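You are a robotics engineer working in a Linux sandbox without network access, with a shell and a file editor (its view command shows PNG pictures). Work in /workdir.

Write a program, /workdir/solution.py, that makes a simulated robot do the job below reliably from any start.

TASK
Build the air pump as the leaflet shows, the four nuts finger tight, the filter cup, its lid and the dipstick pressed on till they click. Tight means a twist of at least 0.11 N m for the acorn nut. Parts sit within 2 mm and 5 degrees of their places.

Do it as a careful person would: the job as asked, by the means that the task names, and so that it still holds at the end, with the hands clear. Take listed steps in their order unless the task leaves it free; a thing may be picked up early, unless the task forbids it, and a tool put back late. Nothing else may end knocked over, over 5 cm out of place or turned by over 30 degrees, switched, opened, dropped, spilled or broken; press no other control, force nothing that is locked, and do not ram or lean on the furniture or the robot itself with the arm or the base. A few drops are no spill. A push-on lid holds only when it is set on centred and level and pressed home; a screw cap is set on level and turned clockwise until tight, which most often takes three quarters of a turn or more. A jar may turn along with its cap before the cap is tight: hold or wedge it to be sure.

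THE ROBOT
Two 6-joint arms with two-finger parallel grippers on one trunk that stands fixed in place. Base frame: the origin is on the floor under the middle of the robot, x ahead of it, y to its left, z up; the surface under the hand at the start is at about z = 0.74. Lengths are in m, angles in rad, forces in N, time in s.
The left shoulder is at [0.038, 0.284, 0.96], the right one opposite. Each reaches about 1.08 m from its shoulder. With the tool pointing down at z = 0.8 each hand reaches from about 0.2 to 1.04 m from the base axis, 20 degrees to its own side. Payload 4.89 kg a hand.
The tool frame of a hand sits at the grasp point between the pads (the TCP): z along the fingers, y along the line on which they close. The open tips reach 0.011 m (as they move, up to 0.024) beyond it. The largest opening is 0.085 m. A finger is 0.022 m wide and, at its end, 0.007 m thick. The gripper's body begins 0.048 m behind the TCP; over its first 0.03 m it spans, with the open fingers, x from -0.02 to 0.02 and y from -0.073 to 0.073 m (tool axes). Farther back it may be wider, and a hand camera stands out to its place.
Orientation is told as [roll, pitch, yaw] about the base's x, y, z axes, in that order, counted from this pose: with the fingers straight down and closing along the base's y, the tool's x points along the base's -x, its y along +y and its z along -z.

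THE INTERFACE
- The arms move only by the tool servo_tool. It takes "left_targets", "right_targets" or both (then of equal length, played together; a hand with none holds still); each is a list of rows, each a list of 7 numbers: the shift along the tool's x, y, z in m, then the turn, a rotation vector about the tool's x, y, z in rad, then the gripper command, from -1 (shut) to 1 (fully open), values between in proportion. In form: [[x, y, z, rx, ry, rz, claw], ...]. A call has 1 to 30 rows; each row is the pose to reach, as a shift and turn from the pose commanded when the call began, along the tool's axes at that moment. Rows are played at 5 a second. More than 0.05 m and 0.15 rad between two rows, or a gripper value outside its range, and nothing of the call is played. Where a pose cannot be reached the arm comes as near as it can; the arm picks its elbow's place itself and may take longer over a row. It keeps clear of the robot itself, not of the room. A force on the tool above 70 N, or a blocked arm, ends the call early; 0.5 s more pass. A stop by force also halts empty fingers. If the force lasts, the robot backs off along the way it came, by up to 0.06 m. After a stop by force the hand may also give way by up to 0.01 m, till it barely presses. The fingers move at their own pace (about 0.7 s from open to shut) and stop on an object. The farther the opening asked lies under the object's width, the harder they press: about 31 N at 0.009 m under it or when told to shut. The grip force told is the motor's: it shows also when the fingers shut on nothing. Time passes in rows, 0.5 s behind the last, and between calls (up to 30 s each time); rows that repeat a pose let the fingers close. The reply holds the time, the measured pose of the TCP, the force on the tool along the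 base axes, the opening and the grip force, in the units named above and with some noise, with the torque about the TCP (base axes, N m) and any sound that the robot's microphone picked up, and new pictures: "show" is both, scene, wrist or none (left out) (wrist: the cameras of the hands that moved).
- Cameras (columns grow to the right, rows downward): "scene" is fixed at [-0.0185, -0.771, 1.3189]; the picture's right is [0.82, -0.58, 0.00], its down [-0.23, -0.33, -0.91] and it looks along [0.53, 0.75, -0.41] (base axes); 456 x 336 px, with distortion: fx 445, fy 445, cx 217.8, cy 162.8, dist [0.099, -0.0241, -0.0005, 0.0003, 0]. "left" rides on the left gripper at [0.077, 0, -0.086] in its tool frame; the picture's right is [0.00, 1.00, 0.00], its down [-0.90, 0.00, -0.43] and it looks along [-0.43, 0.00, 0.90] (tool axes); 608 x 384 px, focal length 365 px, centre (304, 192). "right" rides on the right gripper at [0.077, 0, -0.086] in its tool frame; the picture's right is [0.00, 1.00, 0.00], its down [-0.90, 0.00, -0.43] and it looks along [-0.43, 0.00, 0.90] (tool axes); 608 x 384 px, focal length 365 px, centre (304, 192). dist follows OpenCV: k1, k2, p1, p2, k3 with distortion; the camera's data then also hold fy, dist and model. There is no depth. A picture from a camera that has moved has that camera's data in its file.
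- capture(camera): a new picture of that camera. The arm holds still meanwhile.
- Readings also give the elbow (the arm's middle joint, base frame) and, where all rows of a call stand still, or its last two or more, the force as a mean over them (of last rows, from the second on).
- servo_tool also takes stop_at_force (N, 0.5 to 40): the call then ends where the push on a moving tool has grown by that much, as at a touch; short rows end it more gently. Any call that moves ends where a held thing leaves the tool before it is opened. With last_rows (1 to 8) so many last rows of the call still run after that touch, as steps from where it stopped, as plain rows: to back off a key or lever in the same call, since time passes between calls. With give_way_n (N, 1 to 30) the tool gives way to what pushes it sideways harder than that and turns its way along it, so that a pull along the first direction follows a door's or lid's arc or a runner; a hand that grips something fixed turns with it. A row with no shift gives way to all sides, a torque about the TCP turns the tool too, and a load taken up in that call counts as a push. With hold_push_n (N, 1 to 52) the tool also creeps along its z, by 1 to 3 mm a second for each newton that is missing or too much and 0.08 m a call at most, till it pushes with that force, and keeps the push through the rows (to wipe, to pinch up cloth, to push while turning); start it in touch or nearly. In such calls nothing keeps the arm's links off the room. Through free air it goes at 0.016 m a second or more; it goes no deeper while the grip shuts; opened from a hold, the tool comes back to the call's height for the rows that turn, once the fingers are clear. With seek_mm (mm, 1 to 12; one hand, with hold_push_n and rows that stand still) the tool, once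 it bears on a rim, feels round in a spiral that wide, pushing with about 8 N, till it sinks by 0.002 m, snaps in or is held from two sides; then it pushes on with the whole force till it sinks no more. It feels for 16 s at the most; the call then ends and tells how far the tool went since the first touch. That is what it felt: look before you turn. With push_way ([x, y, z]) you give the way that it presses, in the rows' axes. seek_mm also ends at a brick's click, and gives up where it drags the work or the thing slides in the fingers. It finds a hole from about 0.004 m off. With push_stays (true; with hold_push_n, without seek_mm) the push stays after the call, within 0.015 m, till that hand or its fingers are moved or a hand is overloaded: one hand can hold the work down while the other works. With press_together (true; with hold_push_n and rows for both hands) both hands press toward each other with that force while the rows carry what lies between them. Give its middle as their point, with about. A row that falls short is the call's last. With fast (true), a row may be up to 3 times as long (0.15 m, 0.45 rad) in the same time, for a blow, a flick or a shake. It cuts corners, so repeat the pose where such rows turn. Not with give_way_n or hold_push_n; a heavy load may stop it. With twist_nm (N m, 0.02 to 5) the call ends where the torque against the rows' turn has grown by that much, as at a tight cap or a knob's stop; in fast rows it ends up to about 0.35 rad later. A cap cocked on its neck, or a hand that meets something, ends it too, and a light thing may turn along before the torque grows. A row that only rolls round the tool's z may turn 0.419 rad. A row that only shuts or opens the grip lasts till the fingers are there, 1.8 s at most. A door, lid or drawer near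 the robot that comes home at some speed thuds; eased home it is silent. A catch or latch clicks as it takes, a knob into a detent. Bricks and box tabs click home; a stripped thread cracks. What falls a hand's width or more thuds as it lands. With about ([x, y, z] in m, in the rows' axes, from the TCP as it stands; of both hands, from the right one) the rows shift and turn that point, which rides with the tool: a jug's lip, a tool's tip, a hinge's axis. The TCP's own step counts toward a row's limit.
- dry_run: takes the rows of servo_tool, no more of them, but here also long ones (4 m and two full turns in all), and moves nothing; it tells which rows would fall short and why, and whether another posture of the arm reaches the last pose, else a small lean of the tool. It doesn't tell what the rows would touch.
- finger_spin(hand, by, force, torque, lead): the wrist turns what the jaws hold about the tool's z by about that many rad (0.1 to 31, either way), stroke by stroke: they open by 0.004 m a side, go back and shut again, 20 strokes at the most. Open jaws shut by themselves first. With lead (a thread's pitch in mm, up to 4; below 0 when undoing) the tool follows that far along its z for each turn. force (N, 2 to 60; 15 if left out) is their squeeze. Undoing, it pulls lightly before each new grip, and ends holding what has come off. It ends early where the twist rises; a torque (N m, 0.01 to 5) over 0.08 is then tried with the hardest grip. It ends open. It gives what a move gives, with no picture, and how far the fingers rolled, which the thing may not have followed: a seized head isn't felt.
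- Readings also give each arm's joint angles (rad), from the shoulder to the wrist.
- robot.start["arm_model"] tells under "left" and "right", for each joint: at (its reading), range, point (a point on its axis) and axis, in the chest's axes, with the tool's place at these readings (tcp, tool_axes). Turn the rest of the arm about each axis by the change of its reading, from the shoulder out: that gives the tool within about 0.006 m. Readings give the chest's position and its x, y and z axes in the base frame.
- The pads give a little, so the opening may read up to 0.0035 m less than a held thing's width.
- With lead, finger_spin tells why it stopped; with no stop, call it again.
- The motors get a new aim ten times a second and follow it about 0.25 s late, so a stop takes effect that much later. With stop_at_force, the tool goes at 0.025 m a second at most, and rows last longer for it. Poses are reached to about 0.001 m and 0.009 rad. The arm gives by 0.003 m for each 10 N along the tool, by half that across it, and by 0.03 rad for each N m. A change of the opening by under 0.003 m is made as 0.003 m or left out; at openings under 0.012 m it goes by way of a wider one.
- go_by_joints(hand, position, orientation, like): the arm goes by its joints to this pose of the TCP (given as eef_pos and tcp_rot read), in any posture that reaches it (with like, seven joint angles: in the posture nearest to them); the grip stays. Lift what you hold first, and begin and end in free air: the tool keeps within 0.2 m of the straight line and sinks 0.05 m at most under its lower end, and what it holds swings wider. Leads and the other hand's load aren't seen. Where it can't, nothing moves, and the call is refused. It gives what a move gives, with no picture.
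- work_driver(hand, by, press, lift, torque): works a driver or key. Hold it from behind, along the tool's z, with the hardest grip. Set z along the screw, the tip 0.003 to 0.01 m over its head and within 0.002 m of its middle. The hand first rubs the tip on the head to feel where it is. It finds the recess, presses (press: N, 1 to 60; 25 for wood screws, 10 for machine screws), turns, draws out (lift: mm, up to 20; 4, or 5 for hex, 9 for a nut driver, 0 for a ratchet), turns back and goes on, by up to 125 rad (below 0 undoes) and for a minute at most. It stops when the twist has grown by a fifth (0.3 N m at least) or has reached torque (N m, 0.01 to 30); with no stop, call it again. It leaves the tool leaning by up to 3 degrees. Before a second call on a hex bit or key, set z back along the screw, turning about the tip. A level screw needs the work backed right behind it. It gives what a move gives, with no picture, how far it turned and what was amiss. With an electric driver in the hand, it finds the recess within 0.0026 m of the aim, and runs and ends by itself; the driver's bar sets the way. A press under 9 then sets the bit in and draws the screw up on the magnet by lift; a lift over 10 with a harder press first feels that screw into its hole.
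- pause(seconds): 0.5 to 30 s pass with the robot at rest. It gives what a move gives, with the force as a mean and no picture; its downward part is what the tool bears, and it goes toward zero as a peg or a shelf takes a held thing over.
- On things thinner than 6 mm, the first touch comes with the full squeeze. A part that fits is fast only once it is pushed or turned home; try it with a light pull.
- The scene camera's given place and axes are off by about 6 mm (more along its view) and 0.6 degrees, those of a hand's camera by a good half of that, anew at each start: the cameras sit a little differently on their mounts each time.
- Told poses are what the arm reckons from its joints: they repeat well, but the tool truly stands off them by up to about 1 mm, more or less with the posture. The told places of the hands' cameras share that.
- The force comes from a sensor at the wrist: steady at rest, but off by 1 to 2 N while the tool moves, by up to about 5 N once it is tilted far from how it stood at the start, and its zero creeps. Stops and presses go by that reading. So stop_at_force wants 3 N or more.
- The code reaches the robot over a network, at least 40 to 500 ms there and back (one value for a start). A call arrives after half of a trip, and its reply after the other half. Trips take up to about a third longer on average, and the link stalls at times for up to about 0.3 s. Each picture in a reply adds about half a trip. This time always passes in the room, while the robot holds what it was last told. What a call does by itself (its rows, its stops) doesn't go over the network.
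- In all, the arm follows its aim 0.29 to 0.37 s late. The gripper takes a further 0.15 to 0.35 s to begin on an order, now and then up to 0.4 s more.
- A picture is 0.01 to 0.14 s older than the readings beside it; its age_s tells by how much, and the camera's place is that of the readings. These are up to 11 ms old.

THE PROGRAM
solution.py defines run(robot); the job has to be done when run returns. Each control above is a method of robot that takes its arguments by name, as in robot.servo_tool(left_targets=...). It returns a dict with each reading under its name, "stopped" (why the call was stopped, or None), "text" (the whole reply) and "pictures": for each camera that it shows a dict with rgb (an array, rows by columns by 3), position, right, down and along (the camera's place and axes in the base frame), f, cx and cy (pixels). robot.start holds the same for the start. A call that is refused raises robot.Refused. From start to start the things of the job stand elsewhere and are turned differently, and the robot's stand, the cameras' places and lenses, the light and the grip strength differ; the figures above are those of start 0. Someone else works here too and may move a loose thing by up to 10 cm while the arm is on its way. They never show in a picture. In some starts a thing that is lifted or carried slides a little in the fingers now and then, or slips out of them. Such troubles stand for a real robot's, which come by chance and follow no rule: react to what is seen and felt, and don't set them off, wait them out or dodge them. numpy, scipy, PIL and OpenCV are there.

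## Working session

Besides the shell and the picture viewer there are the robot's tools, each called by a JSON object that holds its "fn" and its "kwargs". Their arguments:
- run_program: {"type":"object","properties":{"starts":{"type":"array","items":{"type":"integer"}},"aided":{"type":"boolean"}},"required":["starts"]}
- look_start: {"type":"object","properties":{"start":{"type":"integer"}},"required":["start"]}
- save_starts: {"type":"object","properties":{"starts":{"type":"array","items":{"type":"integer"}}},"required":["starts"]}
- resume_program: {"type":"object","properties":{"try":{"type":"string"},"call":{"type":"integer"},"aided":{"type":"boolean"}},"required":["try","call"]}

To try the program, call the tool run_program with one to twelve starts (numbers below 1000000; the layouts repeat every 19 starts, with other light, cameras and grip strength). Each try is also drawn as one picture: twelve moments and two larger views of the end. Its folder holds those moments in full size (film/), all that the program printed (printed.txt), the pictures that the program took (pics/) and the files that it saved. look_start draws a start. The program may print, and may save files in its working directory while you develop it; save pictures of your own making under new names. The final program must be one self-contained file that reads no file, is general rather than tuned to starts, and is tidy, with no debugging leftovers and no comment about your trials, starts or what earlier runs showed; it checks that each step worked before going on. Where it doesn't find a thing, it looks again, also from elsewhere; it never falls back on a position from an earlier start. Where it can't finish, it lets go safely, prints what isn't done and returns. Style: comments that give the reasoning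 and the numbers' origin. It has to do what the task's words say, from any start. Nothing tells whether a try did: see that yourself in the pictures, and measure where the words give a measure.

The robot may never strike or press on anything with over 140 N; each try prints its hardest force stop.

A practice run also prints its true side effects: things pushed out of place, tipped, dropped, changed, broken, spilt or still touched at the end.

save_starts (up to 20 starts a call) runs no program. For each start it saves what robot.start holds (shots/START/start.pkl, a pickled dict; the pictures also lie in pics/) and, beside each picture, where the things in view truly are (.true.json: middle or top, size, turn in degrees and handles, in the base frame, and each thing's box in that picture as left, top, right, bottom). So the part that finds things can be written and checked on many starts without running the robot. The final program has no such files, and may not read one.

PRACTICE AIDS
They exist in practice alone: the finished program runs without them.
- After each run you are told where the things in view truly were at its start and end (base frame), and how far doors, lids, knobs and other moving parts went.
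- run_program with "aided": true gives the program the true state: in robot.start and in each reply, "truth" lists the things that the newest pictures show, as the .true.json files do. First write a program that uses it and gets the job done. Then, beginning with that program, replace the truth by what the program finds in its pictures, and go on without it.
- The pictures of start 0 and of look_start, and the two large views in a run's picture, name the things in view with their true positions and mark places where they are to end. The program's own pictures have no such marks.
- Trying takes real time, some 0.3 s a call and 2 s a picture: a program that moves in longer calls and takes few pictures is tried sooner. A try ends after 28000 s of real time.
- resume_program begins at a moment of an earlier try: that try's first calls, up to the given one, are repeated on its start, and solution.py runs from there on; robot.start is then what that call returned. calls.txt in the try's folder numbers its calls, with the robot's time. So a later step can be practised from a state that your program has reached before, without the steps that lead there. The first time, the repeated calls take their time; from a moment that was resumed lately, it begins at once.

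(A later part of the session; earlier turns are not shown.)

{"fn": "run_program", "kwargs": {"starts": [1,5,6,8,9,11,12,17], "aided": true}}

```text
start 1: the program ran to its end; ended at 165 s after 89 calls; force stops 0; side effects: none; picture: runs/014_start1/film.png
truly, at the start (base frame, m): base gasket middle [0.478, 0.183, 0.762], turned -87.0 degrees; copper gasket middle [0.39, 0.294, 0.762], turned -92.0 degrees; head gasket middle [0.48, 0.292, 0.762], turned -90.0 degrees; valve plate middle [0.392, 0.184, 0.765], turned -87.0 degrees; finned cylinder middle [0.297, 0.072, 0.77], turned 1.0 degrees; intake valve middle [0.492, -0.098, 0.748], turned -104.0 degrees; outlet valve middle [0.241, -0.195, 0.748], turned -63.0 degrees; cylinder head middle [0.38, 0.413, 0.756], turned -165.0 degrees; stud washer middle [0.485, -0.165, 0.76], turned -90.0 degrees; stud washer middle [0.485, -0.215, 0.76], turned -90.0 degrees; stud washer middle [0.485, -0.265, 0.76], turned -90.0 degrees; stud washer middle [0.485, -0.315, 0.76], turned -90.0 degrees; filter element middle [0.434, -0.247, 0.751], turned -166.0 degrees; acorn nut middle [0.533, -0.089, 0.747], turned 103.0 degrees; acorn nut middle [0.375, -0.125, 0.747], turned -16.0 degrees; acorn nut middle [0.444, -0.145, 0.747], turned -173.0 degrees
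truly, at the end (base frame, m): base gasket middle [0.478, 0.183, 0.762], turned -87.0 degrees; copper gasket middle [0.39, 0.294, 0.762], turned -92.0 degrees; head gasket middle [0.48, 0.292, 0.762], turned -90.0 degrees; valve plate middle [0.392, 0.184, 0.765], turned -87.0 degrees; finned cylinder middle [0.297, 0.072, 0.77], turned 1.0 degrees; intake valve middle [0.492, -0.098, 0.748], turned -104.0 degrees; outlet valve middle [0.241, -0.195, 0.748], turned -63.0 degrees; cylinder head middle [0.38, 0.413, 0.756], turned -165.0 degrees; stud washer middle [0.485, -0.165, 0.76], turned -90.0 degrees; stud washer middle [0.485, -0.215, 0.76], turned -90.0 degrees; stud washer middle [0.485, -0.265, 0.76], turned -90.0 degrees; stud washer middle [0.485, -0.315, 0.76], turned -90.0 degrees; filter element middle [0.434, -0.247, 0.751], turned -166.0 degrees; acorn nut middle [0.533, -0.089, 0.747], turned 103.0 degrees; acorn nut middle [0.375, -0.125, 0.747], turned -16.0 degrees; acorn nut middle [0.444, -0.145, 0.747], turned -173.0 degrees

start 5: the program ran to its end; ended at 178 s after 95 calls; force stops 0; side effects: none; picture: runs/014_start5/film.png
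truly, at the start (base frame, m): base gasket middle [0.533, 0.272, 0.762], turned -90.0 degrees; copper gasket middle [0.439, 0.396, 0.762], turned -90.0 degrees; head gasket middle [0.536, 0.392, 0.762], turned -92.0 degrees; valve plate middle [0.436, 0.282, 0.765], turned -87.0 degrees; finned cylinder middle [0.306, 0.163, 0.77], turned -171.0 degrees; intake valve middle [0.583, -0.113, 0.748], turned -121.0 degrees; outlet valve middle [0.367, -0.215, 0.748], turned 93.0 degrees; cylinder head middle [0.334, 0.385, 0.756], turned -55.0 degrees; stud washer middle [0.535, -0.065, 0.76], turned -90.0 degrees; stud washer middle [0.535, -0.115, 0.76], turned -90.0 degrees; stud washer middle [0.535, -0.165, 0.76], turned -90.0 degrees; stud washer middle [0.535, -0.215, 0.76], turned -90.0 degrees; filter element middle [0.469, -0.196, 0.751], turned -33.0 degrees; acorn nut middle [0.442, 0.173, 0.747], turned -168.0 degrees; acorn nut middle [0.616, 0.169, 0.747], turned -136.0 degrees; acorn nut middle [0.372, -0.15, 0.747], turned 108.0 degrees
truly, at the end (base frame, m): base gasket middle [0.533, 0.272, 0.762], turned -90.0 degrees; copper gasket middle [0.439, 0.396, 0.762], turned -90.0 degrees; head gasket middle [0.536, 0.392, 0.762], turned -92.0 degrees; valve plate middle [0.436, 0.282, 0.765], turned -87.0 degrees; finned cylinder middle [0.306, 0.163, 0.77], turned -171.0 degrees; intake valve middle [0.583, -0.113, 0.748], turned -121.0 degrees; outlet valve middle [0.367, -0.215, 0.748], turned 93.0 degrees; cylinder head middle [0.334, 0.385, 0.756], turned -55.0 degrees; stud washer middle [0.535, -0.065, 0.76], turned -90.0 degrees; stud washer middle [0.535, -0.115, 0.76], turned -90.0 degrees; stud washer middle [0.535, -0.165, 0.76],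 turned -90.0 degrees; stud washer middle [0.535, -0.215, 0.76], turned -90.0 degrees; filter element middle [0.469, -0.196, 0.751], turned -33.0 degrees; acorn nut middle [0.442, 0.173, 0.747], turned -168.0 degrees; acorn nut middle [0.372, -0.15, 0.747], turned 108.0 degrees; acorn nut middle [0.417, -0.141, 0.747], turned -135.0 degrees

start 6: the program ran to its end; ended at 159 s after 104 calls; force stops 0; side effects: none; picture: runs/014_start6/film.png
truly, at the start (base frame, m): base gasket middle [0.63, 0.227, 0.762], turned -90.0 degrees; copper gasket middle [0.554, 0.334, 0.761], turned -93.0 degrees; head gasket middle [0.63, 0.342, 0.762], turned -90.0 degrees; valve plate middle [0.537, 0.221, 0.765], turned -97.0 degrees; finned cylinder middle [0.428, 0.049, 0.77], turned -74.0 degrees; intake valve middle [0.702, -0.145, 0.748], turned 45.0 degrees; outlet valve middle [0.513, 0.034, 0.748], turned 68.0 degrees; cylinder head middle [0.435, 0.224, 0.756], turned -122.0 degrees; stud washer middle [0.635, -0.115, 0.76], turned -90.0 degrees; stud washer middle [0.635, -0.165, 0.76], turned -90.0 degrees; stud washer middle [0.635, -0.215, 0.76], turned -90.0 degrees; stud washer middle [0.635, -0.265, 0.76], turned -90.0 degrees; filter element middle [0.566, -0.265, 0.751], turned -3.0 degrees; acorn nut middle [0.595, 0.109, 0.747], turned 73.0 degrees; acorn nut middle [0.389, -0.071, 0.747], turned 12.0 degrees; acorn nut middle [0.523, -0.107, 0.747], turned 87.0 degrees
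truly, at the end (base frame, m): base gasket middle [0.63, 0.227, 0.762], turned -90.0 degrees; copper gasket middle [0.554, 0.334, 0.761], turned -93.0 degrees; head gasket middle [0.63, 0.342, 0.762], turned -90.0 degrees; valve plate middle [0.537, 0.221, 0.765], turned -97.0 degrees; finned cylinder middle [0.428, 0.049, 0.77], turned -74.0 degrees; intake valve middle [0.702, -0.145, 0.748], turned 45.0 degrees; outlet valve middle [0.513, 0.034, 0.748], turned 68.0 degrees; cylinder head middle [0.435, 0.224, 0.756], turned -122.0 degrees; stud washer middle [0.635, -0.115, 0.76], turned -90.0 degrees; stud washer middle [0.635, -0.165, 0.76], turned -90.0 degrees; stud washer middle [0.635, -0.215, 0.76], turned -90.0 degrees; filter element middle [0.566, -0.265, 0.751], turned -3.0 degrees; acorn nut middle [0.595, 0.109, 0.747], turned 73.0 degrees; acorn nut middle [0.523, -0.107, 0.747], turned 87.0 degrees; filter cup middle [0.553, -0.158, 0.749], turned 179.0 degrees; filter lid middle [0.588, -0.376, 0.754], turned -104.0 degrees

start 8: the program ran to its end; ended at 169 s after 98 calls; force stops 0; side effects: none; picture: runs/014_start8/film.png
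truly, at the start (base frame, m): base gasket middle [0.58, 0.278, 0.762], turned -94.0 degrees; copper gasket middle [0.483, 0.389, 0.762], turned -94.0 degrees; head gasket middle [0.583, 0.399, 0.762], turned -87.0 degrees; valve plate middle [0.485, 0.277, 0.765], turned -90.0 degrees; finned cylinder middle [0.433, 0.006, 0.77], turned 100.0 degrees; intake valve middle [0.393, -0.139, 0.748], turned 38.0 degrees; outlet valve middle [0.348, 0.022, 0.748], turned -22.0 degrees; cylinder head middle [0.389, 0.364, 0.756], turned 67.0 degrees; stud washer middle [0.585, -0.065, 0.76], turned -90.0 degrees; stud washer middle [0.584, -0.131, 0.75], turned -88.0 degrees; stud washer middle [0.585, -0.165, 0.76], turned -90.0 degrees; stud washer middle [0.585, -0.215, 0.76], turned -90.0 degrees; filter element middle [0.597, -0.318, 0.751], turned -146.0 degrees; acorn nut middle [0.506, -0.257, 0.747], turned -21.0 degrees; acorn nut middle [0.621, -0.042, 0.747], turned -21.0 degrees; acorn nut middle [0.646, 0.116, 0.747], turned -161.0 degrees
truly, at the end (base frame, m): base gasket middle [0.58, 0.278, 0.762], turned -94.0 degrees; copper gasket middle [0.483, 0.389, 0.762], turned -94.0 degrees; head gasket middle [0.583, 0.399, 0.762], turned -87.0 degrees; cylinder head middle [0.389, 0.364, 0.756], turned 67.0 degrees; stud washer middle [0.584, -0.131, 0.75], turned -88.0 degrees; stud washer middle [0.585, -0.165, 0.76], turned -90.0 degrees; stud washer middle [0.585, -0.215, 0.76], turned -90.0 degrees; filter element middle [0.597, -0.318, 0.751], turned -146.0 degrees; acorn nut middle [0.506, -0.257, 0.747], turned -21.0 degrees; acorn nut middle [0.621, -0.042, 0.747], turned -21.0 degrees; acorn nut middle [0.515, -0.144, 0.747], turned 44.0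 degrees; filter cup middle [0.395, -0.222, 0.749], turned -29.0 degrees; oil dipstick middle [0.471, -0.196, 0.75], turned -14.0 degrees; rotor vane middle [0.46, -0.585, 0.762], turned 0.0 degrees; rotor vane middle [0.46, -0.621, 0.762], turned 0.0 degrees

start 9: the program crashed; ended at 185 s after 99 calls; force stops 1, the hardest at 109 N; side effects: none; picture: runs/014_start9/film.png
truly, at the start (base frame, m): base gasket middle [0.476, 0.129, 0.762], turned -99.0 degrees; copper gasket middle [0.399, 0.237, 0.762], turned -87.0 degrees; head gasket middle [0.479, 0.242, 0.762], turned -90.0 degrees; valve plate middle [0.385, 0.127, 0.765], turned -90.0 degrees; finned cylinder middle [0.311, -0.04, 0.77], turned 113.0 degrees; intake valve middle [0.367, -0.15, 0.748], turned 140.0 degrees; outlet valve middle [0.299, -0.262, 0.748], turned 97.0 degrees; cylinder head middle [0.343, 0.361, 0.756], turned 177.0 degrees; stud washer middle [0.485, -0.215, 0.76], turned -90.0 degrees; stud washer middle [0.485, -0.265, 0.76], turned -90.0 degrees; stud washer middle [0.485, -0.315, 0.76], turned -90.0 degrees; filter element middle [0.436, -0.446, 0.751], turned -89.0 degrees; acorn nut middle [0.332, -0.408, 0.747], turned 78.0 degrees; acorn nut middle [0.514, -0.01, 0.747], turned 74.0 degrees; acorn nut middle [0.422, -0.337, 0.747], turned 40.0 degrees; acorn nut middle [0.293, -0.206, 0.747], turned -89.0 degrees
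truly, at the end (base frame, m): base gasket middle [0.476, 0.129, 0.762], turned -99.0 degrees; copper gasket middle [0.399, 0.237, 0.762], turned -87.0 degrees; head gasket middle [0.479, 0.242, 0.762], turned -90.0 degrees; valve plate middle [0.385, 0.127, 0.765], turned -90.0 degrees; finned cylinder middle [0.311, -0.04, 0.77], turned 113.0 degrees; intake valve middle [0.367, -0.15, 0.748], turned 140.0 degrees; outlet valve middle [0.299, -0.262, 0.748], turned 97.0 degrees; cylinder head middle [0.343, 0.361, 0.756], turned 177.0 degrees; stud washer middle [0.485, -0.215, 0.76], turned -90.0 degrees; stud washer middle [0.485, -0.265, 0.76], turned -90.0 degrees; stud washer middle [0.485, -0.315, 0.76], turned -90.0 degrees; filter element middle [0.436, -0.446, 0.751], turned -89.0 degrees; acorn nut middle [0.332, -0.408, 0.747], turned 78.0 degrees; acorn nut middle [0.422, -0.337, 0.747], turned 40.0 degrees; acorn nut middle [0.293, -0.206, 0.747], turned -89.0 degrees; filter cup middle [0.522, -0.136, 0.749], turned -78.0 degrees
Traceback (most recent call last):
  File "solution.py", line 448, in run
    if look(A,np.array(t['centre']),0.19,S,want=15) is not None: shot(A,t['name'])
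       ~~~~^^^^^^^^^^^^^^^^^^^^^^^^^^^^^^^^^^^^^^^^
  File "solution.py", line 422, in look
    A.travel(T,S); A.hold_still(); return side
    ~~~~~~~~^^^^^
  File "solution.py", line 327, in travel
    self.move(*rows[1:], goal)
    ~~~~~~~~~^^^^^^^^^^^^^^^^^
  File "solution.py", line 357, in move
    raise Mishap(f"the {self.name} hand was stopped: {self.reply['stopped']}")
<run_path>.Mishap: the right hand was stopped: stopped in row 8 (right hand): the force on the tool passed its limit at 109 N (the readings are from after the stop); the commanded pose is now the measured one

start 11: the program ran to its end; ended at 162 s after 96 calls; force stops 0; side effects: none; picture: runs/014_start11/film.png
truly, at the start (base frame, m): base gasket middle [0.481, 0.178, 0.762], turned -100.0 degrees; copper gasket middle [0.395, 0.294, 0.762], turned -74.0 degrees; head gasket middle [0.48, 0.292, 0.762], turned -90.0 degrees; valve plate middle [0.385, 0.177, 0.765], turned -90.0 degrees; finned cylinder middle [0.301, 0.06, 0.77], turned 135.0 degrees; intake valve middle [0.272, -0.142, 0.748], turned 162.0 degrees; outlet valve middle [0.355, -0.311, 0.748], turned -102.0 degrees; cylinder head middle [0.284, 0.355, 0.756], turned -88.0 degrees; stud washer middle [0.485, -0.165, 0.76], turned -90.0 degrees; stud washer middle [0.486, -0.23, 0.75], turned -93.0 degrees; stud washer middle [0.485, -0.265, 0.76], turned -90.0 degrees; stud washer middle [0.485, -0.315, 0.76], turned -90.0 degrees; filter element middle [0.493, -0.105, 0.751], turned -88.0 degrees; acorn nut middle [0.38, -0.208, 0.747], turned -19.0 degrees; acorn nut middle [0.445, -0.231, 0.747], turned 148.0 degrees; acorn nut middle [0.394, -0.118, 0.747], turned -71.0 degrees
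truly, at the end (base frame, m): base gasket middle [0.481, 0.178, 0.762], turned -100.0 degrees; copper gasket middle [0.395, 0.294, 0.762], turned -74.0 degrees; head gasket middle [0.48, 0.292, 0.762], turned -90.0 degrees; valve plate middle [0.385, 0.177, 0.765], turned -90.0 degrees; finned cylinder middle [0.301, 0.06, 0.77], turned 135.0 degrees; intake valve middle [0.272, -0.142, 0.748], turned 162.0 degrees; outlet valve middle [0.355, -0.311, 0.748], turned -102.0 degrees; cylinder head middle [0.284, 0.355, 0.756], turned -88.0 degrees; stud washer middle [0.485, -0.165, 0.76], turned -90.0 degrees; stud washer middle [0.486, -0.23, 0.75], turned -93.0 degrees; stud washer middle [0.485, -0.265, 0.76], turned -90.0 degrees; stud washer middle [0.485, -0.315, 0.76], turned -90.0 degrees; filter element middle [0.493, -0.105, 0.751], turned -88.0 degrees; acorn nut middle [0.38, -0.208, 0.747], turned -19.0 degrees; acorn nut middle [0.445, -0.231, 0.747], turned 148.0 degrees; acorn nut middle [0.394, -0.118, 0.747], turned -71.0 degrees

start 12: the program ran to its end; ended at 182 s after 99 calls; force stops 0; side effects: none; picture: runs/014_start12/film.png
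truly, at the start (base frame, m): base gasket middle [0.83, 0.427, 0.762], turned -90.0 degrees; copper gasket middle [0.735, 0.542, 0.762], turned -90.0 degrees; head gasket middle [0.836, 0.535, 0.762], turned -94.0 degrees; valve plate middle [0.746, 0.437, 0.765], turned -76.0 degrees; finned cylinder middle [0.683, 0.189, 0.77], turned -97.0 degrees; intake valve middle [0.669, 0.098, 0.748], turned 58.0 degrees; outlet valve middle [0.782, 0.347, 0.748], turned -71.0 degrees; cylinder head middle [0.668, 0.655, 0.756], turned 36.0 degrees; stud washer middle [0.835, 0.085, 0.76], turned -90.0 degrees; stud washer middle [0.835, 0.035, 0.76], turned -90.0 degrees; stud washer middle [0.835, -0.015, 0.76], turned -90.0 degrees; stud washer middle [0.835, -0.065, 0.76], turned -90.0 degrees; filter element middle [0.886, 0.19, 0.751], turned -45.0 degrees; acorn nut middle [0.882, 0.302, 0.747], turned 114.0 degrees; acorn nut middle [0.638, 0.323, 0.747], turned 81.0 degrees; acorn nut middle [0.618, 0.147, 0.747], turned -117.0 degrees
truly, at the end (base frame, m): copper gasket middle [0.735, 0.542, 0.762], turned -90.0 degrees; finned cylinder middle [0.683, 0.189, 0.77], turned -97.0 degrees; cylinder head middle [0.668, 0.655, 0.756], turned 36.0 degrees; stud washer middle [0.835, -0.015, 0.76], turned -90.0 degrees; stud washer middle [0.835, -0.065, 0.76], turned -90.0 degrees; filter element middle [0.886, 0.19, 0.751], turned -45.0 degrees; acorn nut middle [0.851, -0.199, 0.747], turned -22.0 degrees; filter cup middle [0.661, -0.05, 0.749], turned 104.0 degrees; filter lid middle [0.664, -0.151, 0.754], turned 105.0 degrees

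start 17: the program ran to its end; ended at 196 s after 98 calls; force stops 0; side effects: none; picture: runs/014_start17/film.png
truly, at the start (base frame, m): base gasket middle [0.63, 0.177, 0.762], turned -90.0 degrees; copper gasket middle [0.554, 0.3, 0.76], turned -89.0 degrees; head gasket middle [0.629, 0.292, 0.762], turned -90.0 degrees; valve plate middle [0.555, 0.174, 0.764], turned -87.0 degrees; finned cylinder middle [0.453, 0.08, 0.77], turned 100.0 degrees; intake valve middle [0.588, -0.167, 0.748], turned -109.0 degrees; outlet valve middle [0.449, -0.245, 0.748], turned -163.0 degrees; cylinder head middle [0.424, 0.313, 0.756], turned 105.0 degrees; stud washer middle [0.635, -0.165, 0.76], turned -90.0 degrees; stud washer middle [0.635, -0.215, 0.76], turned -90.0 degrees; stud washer middle [0.635, -0.265, 0.76], turned -90.0 degrees; stud washer middle [0.635, -0.315, 0.76], turned -90.0 degrees; filter element middle [0.62, -0.492, 0.751], turned 12.0 degrees; acorn nut middle [0.602, 0.069, 0.747], turned 16.0 degrees; acorn nut middle [0.681, -0.285, 0.747], turned 149.0 degrees; acorn nut middle [0.41, -0.312, 0.747], turned -78.0 degrees
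truly, at the end (base frame, m): base gasket middle [0.63, 0.177, 0.762], turned -90.0 degrees; copper gasket middle [0.554, 0.3, 0.76], turned -89.0 degrees; head gasket middle [0.629, 0.292, 0.762], turned -90.0 degrees; valve plate middle [0.555, 0.174, 0.764], turned -87.0 degrees; finned cylinder middle [0.453, 0.08, 0.77], turned 100.0 degrees; intake valve middle [0.588, -0.167, 0.748], turned -109.0 degrees; outlet valve middle [0.449, -0.245, 0.748], turned -163.0 degrees; cylinder head middle [0.424, 0.313, 0.756], turned 105.0 degrees; stud washer middle [0.635, -0.165, 0.76], turned -90.0 degrees; stud washer middle [0.635, -0.215, 0.76], turned -90.0 degrees; stud washer middle [0.635, -0.265, 0.76], turned -90.0 degrees; stud washer middle [0.635, -0.315, 0.76], turned -90.0 degrees; filter element middle [0.62, -0.492, 0.751], turned 12.0 degrees; acorn nut middle [0.681, -0.285, 0.747], turned 149.0 degrees; acorn nut middle [0.41, -0.312, 0.747], turned -78.0 degrees; acorn nut middle [0.682, -0.388, 0.747], turned 16.0 degrees
```

```bash
cd /workdir; ls runs/*/data.pkl
```

```text
runs/013_start3/data.pkl
runs/014_start1/data.pkl
runs/014_start11/data.pkl
runs/014_start12/data.pkl
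runs/014_start17/data.pkl
runs/014_start5/data.pkl
runs/014_start6/data.pkl
runs/014_start8/data.pkl
```

```bash
cd /workdir && ls -la . src dev runs
```

```text
.:
total 68
drwxr-xr-x  9 agent agent  4096 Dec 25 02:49 .
drwxr-xr-x 22 root  root   4096 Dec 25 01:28 ..
drwxr-xr-x  2 agent agent  4096 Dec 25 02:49 dev
drwxr-xr-x  2 agent agent  4096 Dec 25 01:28 pics
drwxr-xr-x 22 agent agent  4096 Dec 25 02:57 runs
drwxr-xr-x 21 agent agent  4096 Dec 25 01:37 shots
-rw-r--r--  1 agent agent 21165 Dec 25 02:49 solution.py
drwxr-xr-x  2 agent agent  4096 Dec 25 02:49 src
drwxr-xr-x  3 agent agent  4096 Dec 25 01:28 start0
drwxr-xr-x  2 agent agent  4096 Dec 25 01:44 v

dev:
total 28
drwxr-xr-x 2 agent agent 4096 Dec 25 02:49 .
drwxr-xr-x 9 agent agent 4096 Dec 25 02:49 ..
-rw-r--r-- 1 agent agent 2209 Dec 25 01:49 ba.py
-rw-r--r-- 1 agent agent 2658 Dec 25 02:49 collect0.py
-rw-r--r-- 1 agent agent  972 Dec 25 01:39 geo.py
-rw-r--r-- 1 agent agent 3694 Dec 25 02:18 lib0.py
-rw-r--r-- 1 agent agent  499 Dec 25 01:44 mont.py

runs:
total 88
drwxr-xr-x 22 agent agent 4096 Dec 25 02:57 .
drwxr-xr-x  9 agent agent 4096 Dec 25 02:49 ..
drwxr-xr-x  4 agent agent 4096 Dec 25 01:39 002_start0
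drwxr-xr-x  4 agent agent 4096 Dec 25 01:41 003_start0
drwxr-xr-x  4 agent agent 4096 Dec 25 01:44 004_start0
drwxr-xr-x  4 agent agent 4096 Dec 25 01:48 005_start0
drwxr-xr-x  4 agent agent 4096 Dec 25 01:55 006_start0
drwxr-xr-x  4 agent agent 4096 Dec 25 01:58 007_start0
drwxr-xr-x  4 agent agent 4096 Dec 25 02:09 008_start0
drwxr-xr-x  4 agent agent 4096 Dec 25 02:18 009_start0
drwxr-xr-x  4 agent agent 4096 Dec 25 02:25 010_start0
drwxr-xr-x  4 agent agent 4096 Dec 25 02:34 011_start0
drwxr-xr-x  4 agent agent 4096 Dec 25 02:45 012_start0
drwxr-xr-x  4 agent agent 4096 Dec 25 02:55 013_start3
drwxr-xr-x  4 agent agent 4096 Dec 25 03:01 014_start1
drwxr-xr-x  4 agent agent 4096 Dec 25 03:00 014_start11
drwxr-xr-x  4 agent agent 4096 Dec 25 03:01 014_start12
drwxr-xr-x  4 agent agent 4096 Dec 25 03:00 014_start17
drwxr-xr-x  4 agent agent 4096 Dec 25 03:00 014_start5
drwxr-xr-x  4 agent agent 4096 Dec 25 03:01 014_start6
drwxr-xr-x  4 agent agent 4096 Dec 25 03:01 014_start8
drwxr-xr-x  4 agent agent 4096 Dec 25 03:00 014_start9

src:
total 32
drwxr-xr-x 2 agent agent  4096 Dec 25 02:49 .
drwxr-xr-x 9 agent agent  4096 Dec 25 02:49 ..
-rw-r--r-- 1 agent agent  5471 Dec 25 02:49 a_geometry.py
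-rw-r--r-- 1 agent agent 13036 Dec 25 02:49 b_arm.py
```

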